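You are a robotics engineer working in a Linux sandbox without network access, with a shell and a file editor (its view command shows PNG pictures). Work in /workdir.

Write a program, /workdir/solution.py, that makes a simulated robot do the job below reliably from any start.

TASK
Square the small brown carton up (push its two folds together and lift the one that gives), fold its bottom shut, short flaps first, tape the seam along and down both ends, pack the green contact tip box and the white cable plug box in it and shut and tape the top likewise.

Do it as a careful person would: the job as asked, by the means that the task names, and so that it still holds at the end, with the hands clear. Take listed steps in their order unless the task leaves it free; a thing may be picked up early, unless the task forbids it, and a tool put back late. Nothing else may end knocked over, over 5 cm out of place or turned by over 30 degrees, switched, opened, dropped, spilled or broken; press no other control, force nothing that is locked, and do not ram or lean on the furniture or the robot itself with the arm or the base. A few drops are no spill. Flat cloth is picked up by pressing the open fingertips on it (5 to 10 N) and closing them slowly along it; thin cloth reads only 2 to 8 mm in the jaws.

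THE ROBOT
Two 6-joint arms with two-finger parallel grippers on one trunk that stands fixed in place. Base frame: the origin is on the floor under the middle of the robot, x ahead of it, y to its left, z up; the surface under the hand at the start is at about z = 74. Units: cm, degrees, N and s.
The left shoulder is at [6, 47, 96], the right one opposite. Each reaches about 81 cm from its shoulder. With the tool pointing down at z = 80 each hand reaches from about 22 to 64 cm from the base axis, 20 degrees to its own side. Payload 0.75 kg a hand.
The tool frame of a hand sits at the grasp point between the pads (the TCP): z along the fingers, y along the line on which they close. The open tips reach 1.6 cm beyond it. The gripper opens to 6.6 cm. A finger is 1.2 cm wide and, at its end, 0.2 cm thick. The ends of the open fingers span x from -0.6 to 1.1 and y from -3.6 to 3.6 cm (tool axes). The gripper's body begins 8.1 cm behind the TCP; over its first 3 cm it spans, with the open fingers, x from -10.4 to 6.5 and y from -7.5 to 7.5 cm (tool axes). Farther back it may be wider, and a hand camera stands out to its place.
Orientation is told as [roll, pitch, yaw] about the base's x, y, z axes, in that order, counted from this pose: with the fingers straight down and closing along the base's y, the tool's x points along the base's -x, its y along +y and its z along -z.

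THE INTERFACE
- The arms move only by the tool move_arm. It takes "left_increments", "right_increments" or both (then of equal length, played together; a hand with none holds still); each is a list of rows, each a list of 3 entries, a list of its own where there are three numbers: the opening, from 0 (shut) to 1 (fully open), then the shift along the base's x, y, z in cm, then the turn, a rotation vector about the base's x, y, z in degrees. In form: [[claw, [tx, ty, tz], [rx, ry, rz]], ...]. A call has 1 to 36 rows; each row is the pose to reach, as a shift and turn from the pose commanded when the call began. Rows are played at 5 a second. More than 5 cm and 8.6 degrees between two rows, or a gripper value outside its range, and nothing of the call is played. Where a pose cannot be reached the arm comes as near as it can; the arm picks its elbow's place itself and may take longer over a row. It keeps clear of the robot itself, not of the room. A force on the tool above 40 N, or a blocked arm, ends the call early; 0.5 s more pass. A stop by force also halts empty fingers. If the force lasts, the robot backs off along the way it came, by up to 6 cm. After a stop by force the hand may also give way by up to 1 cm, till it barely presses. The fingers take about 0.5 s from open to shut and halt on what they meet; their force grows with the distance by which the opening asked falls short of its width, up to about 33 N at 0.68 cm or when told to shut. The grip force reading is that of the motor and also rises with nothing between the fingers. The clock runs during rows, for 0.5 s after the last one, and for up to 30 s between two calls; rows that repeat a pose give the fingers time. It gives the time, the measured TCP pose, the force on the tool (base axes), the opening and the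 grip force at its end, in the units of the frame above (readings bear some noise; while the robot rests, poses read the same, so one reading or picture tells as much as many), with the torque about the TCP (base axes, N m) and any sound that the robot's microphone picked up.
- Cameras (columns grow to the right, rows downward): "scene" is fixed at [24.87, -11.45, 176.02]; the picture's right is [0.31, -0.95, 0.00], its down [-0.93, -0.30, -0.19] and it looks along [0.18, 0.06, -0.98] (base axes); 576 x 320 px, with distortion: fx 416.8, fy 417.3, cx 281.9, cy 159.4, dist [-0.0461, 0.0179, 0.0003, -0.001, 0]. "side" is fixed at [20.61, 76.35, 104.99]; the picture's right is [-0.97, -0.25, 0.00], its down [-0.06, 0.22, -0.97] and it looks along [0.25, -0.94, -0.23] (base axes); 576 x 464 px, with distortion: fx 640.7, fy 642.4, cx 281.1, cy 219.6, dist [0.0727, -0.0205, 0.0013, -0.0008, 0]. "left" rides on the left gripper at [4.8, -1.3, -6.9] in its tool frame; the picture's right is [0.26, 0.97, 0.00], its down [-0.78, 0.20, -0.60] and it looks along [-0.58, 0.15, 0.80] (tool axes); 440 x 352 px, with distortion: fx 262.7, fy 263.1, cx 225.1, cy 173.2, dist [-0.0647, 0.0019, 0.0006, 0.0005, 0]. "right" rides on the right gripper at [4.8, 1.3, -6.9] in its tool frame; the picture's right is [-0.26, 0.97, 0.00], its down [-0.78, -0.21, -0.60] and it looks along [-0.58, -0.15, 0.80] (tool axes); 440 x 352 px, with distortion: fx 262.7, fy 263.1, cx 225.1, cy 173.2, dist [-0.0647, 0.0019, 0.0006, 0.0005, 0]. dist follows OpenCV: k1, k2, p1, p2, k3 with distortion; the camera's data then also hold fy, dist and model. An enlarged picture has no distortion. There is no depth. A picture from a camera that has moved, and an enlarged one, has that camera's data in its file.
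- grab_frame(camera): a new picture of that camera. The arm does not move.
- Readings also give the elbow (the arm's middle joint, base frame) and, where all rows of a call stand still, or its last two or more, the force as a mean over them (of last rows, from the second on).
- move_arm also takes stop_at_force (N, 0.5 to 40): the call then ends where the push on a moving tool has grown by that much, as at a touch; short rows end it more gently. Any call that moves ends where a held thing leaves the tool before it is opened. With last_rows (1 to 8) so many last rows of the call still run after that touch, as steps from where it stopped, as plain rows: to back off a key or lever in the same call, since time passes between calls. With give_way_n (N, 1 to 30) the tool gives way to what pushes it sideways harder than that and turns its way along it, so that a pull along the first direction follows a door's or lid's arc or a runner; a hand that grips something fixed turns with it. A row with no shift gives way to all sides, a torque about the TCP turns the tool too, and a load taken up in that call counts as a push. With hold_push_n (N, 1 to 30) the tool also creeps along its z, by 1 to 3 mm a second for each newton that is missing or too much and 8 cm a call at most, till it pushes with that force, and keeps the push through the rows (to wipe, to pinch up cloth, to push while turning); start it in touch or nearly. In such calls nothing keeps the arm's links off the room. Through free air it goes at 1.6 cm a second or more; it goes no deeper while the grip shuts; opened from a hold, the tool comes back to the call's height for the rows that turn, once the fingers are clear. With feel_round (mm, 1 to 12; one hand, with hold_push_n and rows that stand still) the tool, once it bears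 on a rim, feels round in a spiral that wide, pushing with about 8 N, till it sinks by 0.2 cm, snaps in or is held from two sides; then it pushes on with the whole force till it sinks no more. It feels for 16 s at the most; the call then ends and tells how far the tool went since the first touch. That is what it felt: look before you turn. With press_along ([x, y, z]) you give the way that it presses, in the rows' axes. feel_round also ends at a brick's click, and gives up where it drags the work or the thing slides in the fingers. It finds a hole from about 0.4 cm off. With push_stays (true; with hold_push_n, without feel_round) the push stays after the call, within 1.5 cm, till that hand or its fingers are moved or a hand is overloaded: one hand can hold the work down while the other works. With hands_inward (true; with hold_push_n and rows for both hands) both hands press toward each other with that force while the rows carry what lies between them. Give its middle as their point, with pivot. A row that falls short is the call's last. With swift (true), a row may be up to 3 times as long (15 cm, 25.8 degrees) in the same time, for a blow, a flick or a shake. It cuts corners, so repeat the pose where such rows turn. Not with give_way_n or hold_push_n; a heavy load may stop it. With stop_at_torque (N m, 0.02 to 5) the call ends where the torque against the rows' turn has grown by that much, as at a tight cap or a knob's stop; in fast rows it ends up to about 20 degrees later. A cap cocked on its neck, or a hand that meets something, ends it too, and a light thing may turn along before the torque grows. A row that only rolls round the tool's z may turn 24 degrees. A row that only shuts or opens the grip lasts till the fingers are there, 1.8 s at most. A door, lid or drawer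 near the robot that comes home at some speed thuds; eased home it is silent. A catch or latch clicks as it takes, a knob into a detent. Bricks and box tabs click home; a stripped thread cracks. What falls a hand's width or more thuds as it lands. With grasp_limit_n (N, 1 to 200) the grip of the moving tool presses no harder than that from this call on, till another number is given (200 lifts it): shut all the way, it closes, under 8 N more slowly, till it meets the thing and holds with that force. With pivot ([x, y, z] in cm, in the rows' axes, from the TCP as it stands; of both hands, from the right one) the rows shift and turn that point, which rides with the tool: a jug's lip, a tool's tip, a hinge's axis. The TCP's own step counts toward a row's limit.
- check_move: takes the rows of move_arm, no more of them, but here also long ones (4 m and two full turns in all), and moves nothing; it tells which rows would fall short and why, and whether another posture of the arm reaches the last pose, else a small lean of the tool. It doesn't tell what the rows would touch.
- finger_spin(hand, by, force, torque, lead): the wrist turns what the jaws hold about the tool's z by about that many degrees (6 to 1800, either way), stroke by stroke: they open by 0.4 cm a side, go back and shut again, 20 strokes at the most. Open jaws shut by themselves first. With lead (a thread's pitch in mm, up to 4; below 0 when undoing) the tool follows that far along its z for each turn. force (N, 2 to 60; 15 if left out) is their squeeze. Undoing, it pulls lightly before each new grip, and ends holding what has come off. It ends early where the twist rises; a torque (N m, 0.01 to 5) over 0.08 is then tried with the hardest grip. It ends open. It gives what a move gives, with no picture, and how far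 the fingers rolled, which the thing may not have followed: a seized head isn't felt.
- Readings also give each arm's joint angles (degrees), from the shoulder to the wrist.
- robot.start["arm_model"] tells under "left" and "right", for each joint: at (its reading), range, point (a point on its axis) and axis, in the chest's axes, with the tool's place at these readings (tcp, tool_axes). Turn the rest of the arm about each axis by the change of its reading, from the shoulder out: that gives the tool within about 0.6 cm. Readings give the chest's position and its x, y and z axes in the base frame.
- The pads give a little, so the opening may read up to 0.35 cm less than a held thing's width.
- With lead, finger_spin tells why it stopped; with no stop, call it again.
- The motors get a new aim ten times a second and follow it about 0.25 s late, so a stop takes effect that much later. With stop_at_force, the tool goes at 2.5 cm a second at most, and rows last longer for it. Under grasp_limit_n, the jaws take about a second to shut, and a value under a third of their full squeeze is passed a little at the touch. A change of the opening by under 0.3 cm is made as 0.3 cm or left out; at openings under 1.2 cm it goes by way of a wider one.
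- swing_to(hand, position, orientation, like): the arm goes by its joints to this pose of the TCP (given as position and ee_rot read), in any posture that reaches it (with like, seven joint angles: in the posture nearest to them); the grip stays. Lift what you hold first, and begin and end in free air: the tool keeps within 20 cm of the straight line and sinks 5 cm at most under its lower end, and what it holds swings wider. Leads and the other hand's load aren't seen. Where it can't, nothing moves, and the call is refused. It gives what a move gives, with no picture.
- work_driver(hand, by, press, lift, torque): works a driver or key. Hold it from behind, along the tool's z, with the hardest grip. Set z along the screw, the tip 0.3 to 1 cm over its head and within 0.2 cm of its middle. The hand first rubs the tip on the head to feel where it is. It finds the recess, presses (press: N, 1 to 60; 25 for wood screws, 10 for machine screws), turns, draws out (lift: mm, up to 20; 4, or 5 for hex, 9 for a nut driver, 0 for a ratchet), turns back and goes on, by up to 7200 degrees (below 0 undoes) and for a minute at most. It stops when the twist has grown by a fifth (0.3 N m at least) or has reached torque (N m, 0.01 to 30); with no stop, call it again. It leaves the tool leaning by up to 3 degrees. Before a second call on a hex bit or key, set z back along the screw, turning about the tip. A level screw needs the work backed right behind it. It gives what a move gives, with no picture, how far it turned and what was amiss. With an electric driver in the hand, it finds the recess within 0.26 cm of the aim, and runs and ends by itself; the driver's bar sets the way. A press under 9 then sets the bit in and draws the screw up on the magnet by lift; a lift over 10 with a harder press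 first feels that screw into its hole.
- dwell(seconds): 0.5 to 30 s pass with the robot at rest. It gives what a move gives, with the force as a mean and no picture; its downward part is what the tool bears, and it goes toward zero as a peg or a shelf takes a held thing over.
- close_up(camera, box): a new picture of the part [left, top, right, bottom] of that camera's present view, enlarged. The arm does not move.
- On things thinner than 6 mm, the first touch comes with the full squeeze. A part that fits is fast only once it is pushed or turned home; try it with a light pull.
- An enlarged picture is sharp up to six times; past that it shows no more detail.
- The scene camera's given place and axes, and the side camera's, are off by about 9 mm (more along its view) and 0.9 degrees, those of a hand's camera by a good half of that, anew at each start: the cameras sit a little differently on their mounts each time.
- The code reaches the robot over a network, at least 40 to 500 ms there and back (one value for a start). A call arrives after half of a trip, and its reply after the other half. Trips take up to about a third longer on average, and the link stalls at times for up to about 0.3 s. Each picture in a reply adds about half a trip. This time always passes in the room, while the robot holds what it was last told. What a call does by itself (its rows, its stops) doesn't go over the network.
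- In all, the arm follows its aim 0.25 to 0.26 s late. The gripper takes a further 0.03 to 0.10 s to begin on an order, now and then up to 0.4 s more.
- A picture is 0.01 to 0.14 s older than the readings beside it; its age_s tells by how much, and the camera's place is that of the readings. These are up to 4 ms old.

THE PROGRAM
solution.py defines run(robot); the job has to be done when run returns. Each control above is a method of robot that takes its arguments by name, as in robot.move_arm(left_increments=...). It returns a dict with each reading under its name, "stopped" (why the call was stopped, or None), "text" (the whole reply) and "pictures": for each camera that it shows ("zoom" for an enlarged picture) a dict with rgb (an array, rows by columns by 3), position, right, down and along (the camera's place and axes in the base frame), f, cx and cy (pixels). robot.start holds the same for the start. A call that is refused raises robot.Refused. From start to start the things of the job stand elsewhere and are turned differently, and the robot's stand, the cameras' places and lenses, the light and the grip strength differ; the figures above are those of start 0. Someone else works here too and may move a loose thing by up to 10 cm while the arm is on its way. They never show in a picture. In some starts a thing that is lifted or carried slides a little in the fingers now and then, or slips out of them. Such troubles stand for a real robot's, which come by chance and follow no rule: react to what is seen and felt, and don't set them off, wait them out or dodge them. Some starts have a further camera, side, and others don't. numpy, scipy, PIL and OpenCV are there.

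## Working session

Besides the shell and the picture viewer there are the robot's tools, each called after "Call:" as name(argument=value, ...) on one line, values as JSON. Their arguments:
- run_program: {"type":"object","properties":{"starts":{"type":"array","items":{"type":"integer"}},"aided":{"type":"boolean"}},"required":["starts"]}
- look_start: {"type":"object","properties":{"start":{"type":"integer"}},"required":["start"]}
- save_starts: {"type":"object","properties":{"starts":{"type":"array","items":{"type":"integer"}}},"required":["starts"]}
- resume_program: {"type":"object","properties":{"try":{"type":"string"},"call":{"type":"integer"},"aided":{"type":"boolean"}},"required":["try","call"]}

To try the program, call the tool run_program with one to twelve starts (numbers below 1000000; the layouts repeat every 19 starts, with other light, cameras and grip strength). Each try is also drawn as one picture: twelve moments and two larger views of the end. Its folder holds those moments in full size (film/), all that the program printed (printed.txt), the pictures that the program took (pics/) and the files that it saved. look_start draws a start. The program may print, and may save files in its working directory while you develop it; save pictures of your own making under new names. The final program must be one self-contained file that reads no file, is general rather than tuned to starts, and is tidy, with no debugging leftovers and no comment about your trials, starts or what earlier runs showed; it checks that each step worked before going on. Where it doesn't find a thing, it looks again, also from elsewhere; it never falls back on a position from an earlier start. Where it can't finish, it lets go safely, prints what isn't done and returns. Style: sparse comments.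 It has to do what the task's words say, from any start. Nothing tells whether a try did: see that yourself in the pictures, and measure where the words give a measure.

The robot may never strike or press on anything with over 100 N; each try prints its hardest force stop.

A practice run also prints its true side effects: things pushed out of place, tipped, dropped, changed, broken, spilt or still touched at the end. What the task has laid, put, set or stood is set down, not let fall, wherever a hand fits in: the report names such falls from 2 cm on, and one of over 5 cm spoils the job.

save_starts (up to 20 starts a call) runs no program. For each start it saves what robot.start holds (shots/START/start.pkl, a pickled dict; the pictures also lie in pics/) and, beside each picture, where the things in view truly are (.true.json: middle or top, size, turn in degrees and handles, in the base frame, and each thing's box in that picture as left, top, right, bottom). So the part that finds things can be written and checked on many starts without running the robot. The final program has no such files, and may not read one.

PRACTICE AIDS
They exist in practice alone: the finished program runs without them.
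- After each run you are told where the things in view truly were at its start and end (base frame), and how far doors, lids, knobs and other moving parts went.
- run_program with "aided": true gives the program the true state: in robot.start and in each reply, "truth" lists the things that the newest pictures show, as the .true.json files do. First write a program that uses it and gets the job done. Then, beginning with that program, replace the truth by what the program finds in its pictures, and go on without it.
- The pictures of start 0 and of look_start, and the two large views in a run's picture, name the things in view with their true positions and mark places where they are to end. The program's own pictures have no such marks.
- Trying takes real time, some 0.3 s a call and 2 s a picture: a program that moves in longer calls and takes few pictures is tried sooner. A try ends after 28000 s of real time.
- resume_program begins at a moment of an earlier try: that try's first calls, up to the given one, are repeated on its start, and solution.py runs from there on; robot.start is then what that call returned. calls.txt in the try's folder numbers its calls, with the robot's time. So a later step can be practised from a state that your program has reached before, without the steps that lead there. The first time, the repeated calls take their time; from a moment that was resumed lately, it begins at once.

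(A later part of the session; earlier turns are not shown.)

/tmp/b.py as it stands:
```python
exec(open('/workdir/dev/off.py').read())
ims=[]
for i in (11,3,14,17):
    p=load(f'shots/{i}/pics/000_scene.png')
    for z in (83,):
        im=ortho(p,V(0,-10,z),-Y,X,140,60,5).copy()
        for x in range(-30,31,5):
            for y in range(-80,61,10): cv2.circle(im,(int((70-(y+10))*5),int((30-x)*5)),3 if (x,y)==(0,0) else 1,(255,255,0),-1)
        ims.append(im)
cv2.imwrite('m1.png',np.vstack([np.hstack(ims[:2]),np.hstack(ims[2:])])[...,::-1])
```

```bash
cd /workdir; cat src/g_pack.py src/dev_head.py dev/b.py dev/s.sh; tail -20 solution.py
```

```text
    # ------------------------------------------------------------ packing

    def at_end_wall(self, hand, place, height, roll=None, back=0.0):
        """Fingertips on the hand's own end wall: spread and square to it they hold, shut and aslant they are a pivot."""
        inward = -hand.side * heading(place[2])
        if roll is None:
            R = rot(inward, -45 * (hand is self.right)) @ aim(bearing(inward), 55)
        else:
            R = rot(inward, roll) @ aim(bearing(inward), 90 - 8 * cos(roll))
        contact = on_table(place, height) - (12.35 + back + 0.6 * abs(R[:, 0] @ inward)) * inward
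        return Pose(contact - TIP * R[:, 2], R, 0 if roll is None else 6)

    def clamp(self, driver, way):
        """Take the carton between the hands along way(), a list of places, heights and rolls of the driving hand."""
        hands = (self.left, self.right)

        def poses(step, back=0.0, up=0.0):
            place, height, roll = step
            return {hand: self.at_end_wall(hand, place, height + up, roll if hand is driver else None, back) for hand in hands}

        def paths():
            steps = [poses(way()[0], 4, 3), *map(poses, way()), poses(way()[-1], 3, 3)]
            return {hand: [step[hand] for step in steps] for hand in hands}

        self.approach(self.carton, paths)
        self.arms.move(poses(way()[0], 1.8))
        self.arms.settle(*hands)
        self.places[self.carton][:2] -= 0.7 * driver.side * heading(self.places[self.carton][2])[:2]
        steps = way()
        self.arms.move({driver: poses(steps[0])[driver]}, 0.8)
        for part in [steps[:1] * 2] + [steps[i:i + 4] for i in range(1, len(steps), 4)]:
            push = {hand: (-13 * hand.side * heading(part[-1][0][2]), TIP * Z) for hand in hands}
            self.arms.move({hand: [poses(step)[hand] for step in part] for hand in hands}, 1.2, 5, push)
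            cshow(f"clamp {part[-1][2]:.0f}")
        self.arms.move({hand: [poses(steps[-1], *away)[hand] for away in ((0.5, 0), (3, 0), (3, 3))] for hand in hands}, 1.0)
        self.places[self.carton][:3] = steps[-1][0]

    def turn_upright(self):
        def slide():
            start = self.places[UPTURNED][:3]
            return [(start + (self.pack_place - start) * done, 13.5, 0) for done in np.linspace(0, 1, 9)]

        def roll():
            start = self.places[UPTURNED][:3]
            return [(start + (self.pack_place - start) * done,
                     np.interp(done, (0, 0.1, 0.2, 0.7, 0.95, 1), (11.15, 14, 16, 16, 10, 7.3)), 180 - sense * 180 * done)
                    for done in np.linspace(0, 1, 21)]

        self.look(UPTURNED)
        if not self.is_at(self.pack_place):
            self.clamp(self.left, slide)
        sense = np.sign(self.right.q[4])
        self.clamp(self.right, roll)
        self.carton, self.floor = UPRIGHT, 96
        self.places[UPRIGHT] = vec(*self.pack_place, 0, 0, 0, 0)
        self.find(UPRIGHT)

    def pack_box(self, box, tilt):
        """The gripper only just fits the opening, so it is tilted to set a box down at one side."""
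        hand = self.left
        lean = self.pick_box(box, (20, 12, 26))

        def path():
            R = rot(heading(self.places[UPRIGHT][2]), tilt) @ self.toward(0, lean)
            down = Pose(self.on_rim(0.5, 9.2 * sin(tilt), 0), R)
            down = shifted(down, (TABLE + 2 * BOARD - hand.lowest(down)) * Z)
            aside = np.sign(tilt) * heading(self.places[UPRIGHT][2] + 90)
            return {hand: [Pose(self.on_rim(-2.5, 0, 10.5 + box.size[2]), self.toward(0, lean + 5))] + [
                shifted(down, up * Z + off * aside) for up, off in ((11, 0.5), (6, 0.5), (4, -0.3), (1.5, -0.3), (0, 0))]}

        above, *entry, down = self.approach(UPRIGHT, path)[hand]
        self.arms.move({hand: entry[0]})
        self.arms.settle(hand)
        probe("entry" + F(), True)
        self.arms.move({hand: entry[1:3]}, 1.2)
        probe("entry" + F(), True)
        self.arms.press({hand: down}, {hand: (-3 * Z, TIP * Z)}, 0.8)
        probe("down" + F(), True, 'left')
        hand.free()
        self.arms.grip(hand, OPEN)
        self.arms.move({hand: [*entry[::-1], above]}, 1.5)
        probe("out" + F(), True, 'left')
        log(things(self.arms.robot.truth).get(box.name))

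    def pack(self):
        for box, tilt in ((GREEN_BOX, 22), (WHITE_BOX, -18)):
            self.pack_box(box, tilt)
        self.rest(self.left)
        self.look(UPRIGHT)
# ---- dev
import json, pickle, base64, time, traceback, zlib
np.set_printoptions(precision=2, suppress=True, linewidth=200)
MOCK=globals().get('MOCK',False)
def log(*a):
    open('log.txt','a').write(' '.join(f'{x:.2f}' if isinstance(x,(float,np.floating)) else str(x) for x in a)+'\n')
class Spy:
    "counts calls, logs odd replies"
    def __init__(s,robot,n=0): s.r=robot; s.n=n; s.start=robot.start; s.Refused=robot.Refused; s.truth=robot.start.get('truth'); s.last={}
    def __getattr__(s,name):
        if name.startswith('__'): raise AttributeError(name)
        def f(**kw):
            try: r=getattr(s.r,name)(**kw)
            except s.r.Refused as e:
                log('  refused',name,str(e)[:200]); s.n+=1; raise
            s.n+=1
            if r.get('truth'): s.truth=r['truth']
            if name in('move_arm','swing_to','dwell'):
                s.last=r
                extra=[l for l in r['text'].split('\n') if l and not l.startswith(('clock','left_','right_','chest','left joints','right joints','stops so far'))]
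                if extra and not MOCK: log('  >>',s.n,' | '.join(extra)[:200])
            return r
        return f
def things(t):
    if isinstance(t,dict): t=t.get('things',t)
    return {x['name'].replace('small brown carton','c').replace(' bottom flap','B').replace(' top flap','T').replace(' wall','W').replace('c ','').strip():x for x in t or []}
def tell(t,skip=('bus bar','shirt','cloth','leaflet','box','gun','rag','towel','inside')):
    T=things(t); W=[T[n]['now'] if n!='backW' else 180-T[n]['now'] for n in ('leftW','rightW','backW') if n in T]
    return (f'W{W[0]:.1f} ' if W else '')+' '.join(f"{n}:{x['now']:.0f}" if 'now' in x else f"{n}:{x.get('centre',x.get('top'))} y{x.get('yaw')} t{x.get('tilt')}" for n,x in sorted(T.items()) if not any(k in n for k in skip) and abs(x.get('now',2))>1.5 and n[-1]!='W')
JOB=None
def errs(h): return f"{h.name[0]}{h.at.p-h.goal.p}"
def probe(tag,pic=False,cam='scene'):
    r=JOB.arms.robot
    if pic: r.grab_frame(camera=cam)
    log('  ',r.n,tag,errs(JOB.left),errs(JOB.right),tell(r.truth) if pic else '')
_travel=Arms.travel
def _travel2(self,paths,*a,**k):
    _travel(self,paths,*a,**k)
    for h in paths:
        d=np.abs(h.q-h.motors-h.offsets).max()
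        if d>8: log('  !! posture',self.robot.n,h.name,h.q,h.motors)
Arms.travel=_travel2
_cal=Eyes.calibrate
def _cal2(self,shots,places):
    pickle.dump({'shots':[(s[0],{k:v for k,v in s[1].__dict__.items() if k!='colours'},s[2]) for s in shots],'places':list(places.values())},open('cal.pkl','wb'))
    ok=_cal(self,shots,places); log('  cal',ok,len(shots),self.arms.left.offsets,self.arms.right.offsets); return ok
Eyes.calibrate=_cal2
TN={'flat carton':'c','carton':'c','tape gun':'red tape gun'}
_loc=Eyes.locate
def true_place(thing,truth):
    T=things(truth); t=T.get(TN.get(thing.name,thing.name))
    if not t or 'centre' not in t: return None
    c=vec(*t['centre'])
    if thing is GUN: c=c+rot(Z,t['yaw'])@vec(3.45,1.07,0)
    if isinstance(thing,Carton):
        W=[T[n]['now'] if n!='backW' else 180-T[n]['now'] for n in ('leftW','rightW','backW') if n in T] or [90]
        c=c+8.68*heading(t['yaw']+(W[0] if thing is UPTURNED else -90))
    return vec(c[0],c[1],t['yaw'])
def _loc2(self,thing,guess,views,*a,**k):
    p=_loc(self,thing,guess,views,*a,**k); t=true_place(thing,self.arms.robot.truth); e=''
    if t is not None and p is not None: e=np.r_[p[:2]-t[:2],wrap(p[2]-t[2],180)].round(1)
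    if not MOCK and (isinstance(thing,Carton) or thing is GUN or p is None):
        pickle.dump((thing.name,thing.size[2],guess,[{k:v for k,v in w.__dict__.items() if k!='colours'} for w in views],self.arms.robot.truth),open(f'loc_{self.arms.robot.n}.pkl','wb'))
    log('  see',self.arms.robot.n,thing.name[:5],len(views),p.round(1) if p is not None else f'None near {guess.round()}',e); return p
Eyes.locate=_loc2
NAMED={n:v for n,v in globals().items() if isinstance(v,Thing)}
def dump(job):
    hs=[{k:(tuple(v) if isinstance(v,Pose) else v) for k,v in h.__dict__.items()} for h in (job.left,job.right)]
    o=job.eyes.overhead[1]; o={k:(v[:1,:1] if k=='rgb' else v) for k,v in o.__dict__.items() if k!='colours'}
    inv={v:n for n,v in NAMED.items()}
    d={k:(tuple(v) if isinstance(v,Pose) else v) for k,v in job.__dict__.items() if k not in('arms','eyes','left','right','places')}; d['carton']=inv[job.carton]
    return zlib.compress(pickle.dumps((hs,job.eyes.corrections,o,{inv[t]:p for t,p in job.places.items()},d,job.arms.robot.n)))
def restore(robot,b):
    hs,cor,o,pl,d,n=pickle.loads(zlib.decompress(b)); job=Job.__new__(Job); job.floor=95; job.__dict__.update({k:(Pose(*v) if k=='gun_hold' else v) for k,v in d.items()}); job.places={NAMED[k]:v for k,v in pl.items()}
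    if FLAT in job.places and len(job.places[FLAT])==3: job.places[FLAT]=vec(*job.places[FLAT],2)
    A=job.arms=Arms.__new__(Arms); A.robot=Spy(robot,n); A.rips=0
    for x in hs:
        h=Hand.__new__(Hand); h.outline=OUTLINE; h.in_step=True; h.push=h.interrupted=None; h.__dict__.update({k:(Pose(*v) if k in('reading','command','goal','interrupted') and v else v) for k,v in x.items()}); setattr(A,h.name,h); setattr(job,h.name,h)
    if 'idle' in d:
        for h in (job.left,job.right): h.busy=h.name not in d['idle']
        if job.left.busy and job.left.opening>6: job.left.push=(-9*Z,TIP*Z)
        del job.idle
    job.carton=NAMED[d.get('carton','FLAT')]
    if 'tape_place' not in d: job.tape_place=vec(job.work_place[0],-16,-48)
    E=job.eyes=Eyes.__new__(Eyes); E.arms=A; E.corrections=cor; v=View.__new__(View); v.__dict__.update(o); E.overhead=('scene',v,None); return job
def mark(name):
    JOB.arms.robot.dwell(seconds=0.5)
    open(f'state_{name}.bin','wb').write(dump(JOB)); log('MARK',name,JOB.arms.robot.n)
def pick(robot):
    S=robot.start
    if 'arm_model' in S and S.get('clock',0)==0: return next((p for p in PLANS if not p[1]),PLANS[0])
    def far(p):
        hs,_,o,*_=pickle.loads(zlib.decompress(base64.b64decode(p[1])))
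        if 'left_joint angles' in S: return sum(np.abs(np.delete(S[h['name']+'_joint angles'],2)-h['motors']).sum() for h in hs)
        c=vec(*next(iter(S['pictures'].values()))['position']); return min(np.linalg.norm(c-o['position']),*(np.linalg.norm(c-h['reading'][0]) for h in hs))
    return min((p for p in PLANS if p[1]),key=far)
def run(robot):
    global JOB,STATE
    STEPS,STATE=pick(robot)
    JOB=restore(robot,base64.b64decode(STATE)) if STATE else Job(Spy(robot))
    try:
        for i,s in enumerate(STEPS):
            t0=time.process_time(); eval(s if "(" in s else s+"()",globals(),{n:getattr(JOB,n) for n in dir(JOB)})
            mark(''.join(c for c in s if c.isalnum() or c=='_')+('T' if JOB.carton is UPRIGHT and s not in('pack','turn_upright') else ''))
            if s=='survey': log('  lay',JOB.edge,JOB.flat_place,JOB.work_place,JOB.pack_place)
    except Exception as e: log('FAILED',traceback.format_exc()[-500:] if not isinstance(e,Trouble) else str(e)+' @ '+'>'.join(f.name for f in traceback.extract_tb(e.__traceback__)[2:]))
if MOCK:
    def _sq(self): self.break_open(); self.bend_over()
    Job.square_up=_sq
    def _cb(self):
        for b in BOXES*2: self.places[b]=self.rooms_for(b)[0]
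        for i,b in ((6,GREEN_BOX),(7,WHITE_BOX)): w=self.arms.robot.r.world; w[i]=(b.at(self.places[b])[0],w[i][1])
    Job.mock_clear=_cb
    def _sg(self): self.gun_hold=held(11,0,0); return True
    Job.see_hold=_sg
    Job.bare_steps=lambda self:set()
    _call=Arms.call
    def _call2(self,c,**k): self.rips+=1; return _call(self,c,**k)
    Arms.call=_call2
    _gl=Job.glance
    Job.glance=lambda self,thing,*h: _gl(self,thing,*h) if thing in BOXES and not STATE else True
    _se=Job.search; Job.search_sleeve=lambda self: self.places[FLAT]
    Job.search=lambda self,thing: self.places[thing] if thing in self.places and (STATE or thing is not FLAT and thing not in BOXES) else _se(self,thing)
def F():
    r=JOB.arms.robot.last or JOB.arms.robot.start; return f" F l{vec(*r['left_ft_force']).round()} r{vec(*r['right_ft_force']).round()}"
def rec(tag=''):
    r=JOB.arms.robot.last
    for h in (JOB.left,JOB.right):
        q=h.solve(h.command,h.motors)
        if q is not None: open('dq.txt','a').write(json.dumps([h.name,str(tag),(q-h.motors).tolist(),h.motors.tolist(),list(r[h.name+'_ft_force']),list(r[h.name+'_moment']),h.lag.tolist()])+'\n')
def gshow(tag,cam='scene'):
    r=JOB.arms.robot; h=JOB.right; F_=F(); r.grab_frame(camera=cam); T=things(r.truth); g=T.get('red tape gun')
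    if MOCK or not g or 'centre' not in g: log('  ',r.n,tag,errs(h),F_); return
    C=vec(*g['centre']); H=vec(*g['handles'][0]); G=h.at.R@GUN_HOLD.R.T; d=vec(9.35,1.65,0.1)
    def f(x):
        M=Rotation.from_rotvec(x).as_matrix()@G; e=[*((M@d-(C-H))/0.06),(np.degrees(np.arccos(M[2,2]))-g['tilt'])/0.4,*(G.T@x/vec(.02,.2,.2))]
        e.append(np.hypot(M[0,0],M[1,0])*wrap(bearing(M[:,0])-g['yaw'])/0.4); return e
    x=least_squares(f,np.zeros(3)).x; M=Rotation.from_rotvec(x).as_matrix()@G; P=H+M@vec(23.15,-3.3,0)
    c=true_place(JOB.carton,r.truth) if 'c' in T else JOB.places[JOB.carton]
    if JOB.carton is UPRIGHT: pass
    yaw=c[2]+180*round((JOB.places[JOB.carton][2]-c[2])/180)
    log('  ',r.n,tag,'roller',((P-on_table(c,JOB.carton.size[2]))@rot(Z,yaw)).round(1),'dev',(G.T@np.degrees(x)).round(),'e',(h.at.p-h.goal.p).round(1),'w',h.width,'c',c.round(1))
def cshow(tag):
    r=JOB.arms.robot; f=F(); r.grab_frame(camera='scene'); T=things(r.truth); c=T.get('c',{})
    log('  ',r.n,tag,errs(JOB.left),errs(JOB.right),f,c.get('centre'),c.get('yaw'),c.get('tilt'))
#!/usr/bin/env python3
"""b.py 'steps' | 'steps@run:mark' ...  ('...' in steps = the rest of the job); -m also dry-runs"""
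import sys,base64,glob,os,subprocess
os.chdir('/workdir')
CL="crease_left_flap crease_flaps fold_long_flaps tape".split()
exec(open('dev/order.py').read())
args=[a for a in sys.argv[1:] if a!='-m']
head=''.join(open(f).read() for f in sorted(glob.glob('src/[a-z]_*.py'))+['src/dev_head.py']+glob.glob('/tmp/extra.py'))
def expand(steps,mark):
    o=[]; i=NAMES.index(mark)+1 if mark else 0
    for s in steps.split():
        if s=='...': o+=ALL[i:]
        elif s.startswith('..'): j=NAMES.index(s[2:])+1; o+=ALL[i:j]; i=j
        else: o.append(s)
    return o
plans=[]
for a in args:
    steps,_,at=a.partition('@'); state=None; st=0; mark=None
    if at:
        run,mark=at.split(':'); d=glob.glob('runs/'+run.replace('/','_start'))[0]; state=base64.b64encode(open(f'{d}/state_{mark}.bin','rb').read())
        print('resume',d[5:],[l for l in open(d+'/log.txt') if l.startswith('MARK '+mark+' ')][-1].split()[2]); st=int(d.split('start')[1])
    plans.append((expand(steps,mark if mark in NAMES else None),state,st))
if '-m' in sys.argv:
    for p in plans:
        open('solution.py','w').write(head+f'PLANS = {[p[:2]]}\n')
        out=subprocess.run(['python3','dev/mock.py',str(p[2]%19)],capture_output=True,text=True); L=[l[:220] for l in (out.stdout+out.stderr).splitlines() if l and not l.startswith(('  ','MARK'))]
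        print('\n'.join(L[:3]+L[3:][-6:]))
open('solution.py','w').write(head+f'PLANS = {[p[:2] for p in plans]}\n'); subprocess.run(['python3','-m','py_compile','solution.py'])
#!/bin/bash
# s.sh run [n] : last marks and failure of each start of a run
cd /workdir; for d in $(ls -d runs/${1}_*/ | sort -V); do echo "== $d $(grep ^MARK $d/log.txt | tail -1)"; grep -v "^MARK" $d/log.txt | tail -${2:-3} | cut -c1-${W:-200}; done
    r=JOB.arms.robot.last
    for h in (JOB.left,JOB.right):
        q=h.solve(h.command,h.motors)
        if q is not None: open('dq.txt','a').write(json.dumps([h.name,str(tag),(q-h.motors).tolist(),h.motors.tolist(),list(r[h.name+'_ft_force']),list(r[h.name+'_moment']),h.lag.tolist()])+'\n')
def gshow(tag,cam='scene'):
    r=JOB.arms.robot; h=JOB.right; F_=F(); r.grab_frame(camera=cam); T=things(r.truth); g=T.get('red tape gun')
    if MOCK or not g or 'centre' not in g: log('  ',r.n,tag,errs(h),F_); return
    C=vec(*g['centre']); H=vec(*g['handles'][0]); G=h.at.R@GUN_HOLD.R.T; d=vec(9.35,1.65,0.1)
    def f(x):
        M=Rotation.from_rotvec(x).as_matrix()@G; e=[*((M@d-(C-H))/0.06),(np.degrees(np.arccos(M[2,2]))-g['tilt'])/0.4,*(G.T@x/vec(.02,.2,.2))]
        e.append(np.hypot(M[0,0],M[1,0])*wrap(bearing(M[:,0])-g['yaw'])/0.4); return e
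    x=least_squares(f,np.zeros(3)).x; M=Rotation.from_rotvec(x).as_matrix()@G; P=H+M@vec(23.15,-3.3,0)
    c=true_place(JOB.carton,r.truth) if 'c' in T else JOB.places[JOB.carton]
    if JOB.carton is UPRIGHT: pass
    yaw=c[2]+180*round((JOB.places[JOB.carton][2]-c[2])/180)
    log('  ',r.n,tag,'roller',((P-on_table(c,JOB.carton.size[2]))@rot(Z,yaw)).round(1),'dev',(G.T@np.degrees(x)).round(),'e',(h.at.p-h.goal.p).round(1),'w',h.width,'c',c.round(1))
def cshow(tag):
    r=JOB.arms.robot; f=F(); r.grab_frame(camera='scene'); T=things(r.truth); c=T.get('c',{})
    log('  ',r.n,tag,errs(JOB.left),errs(JOB.right),f,c.get('centre'),c.get('yaw'),c.get('tilt'))
PLANS = [(['survey', 'clear_boxes', 'square_up', 'stand_up', 'brace', 'crease_left_flap', 'crease_flaps', 'fold_long_flaps', 'tape', 'turn_upright', 'pack', 'crease_left_flap', 'crease_flaps', 'fold_long_flaps', 'tape'], None)]
```

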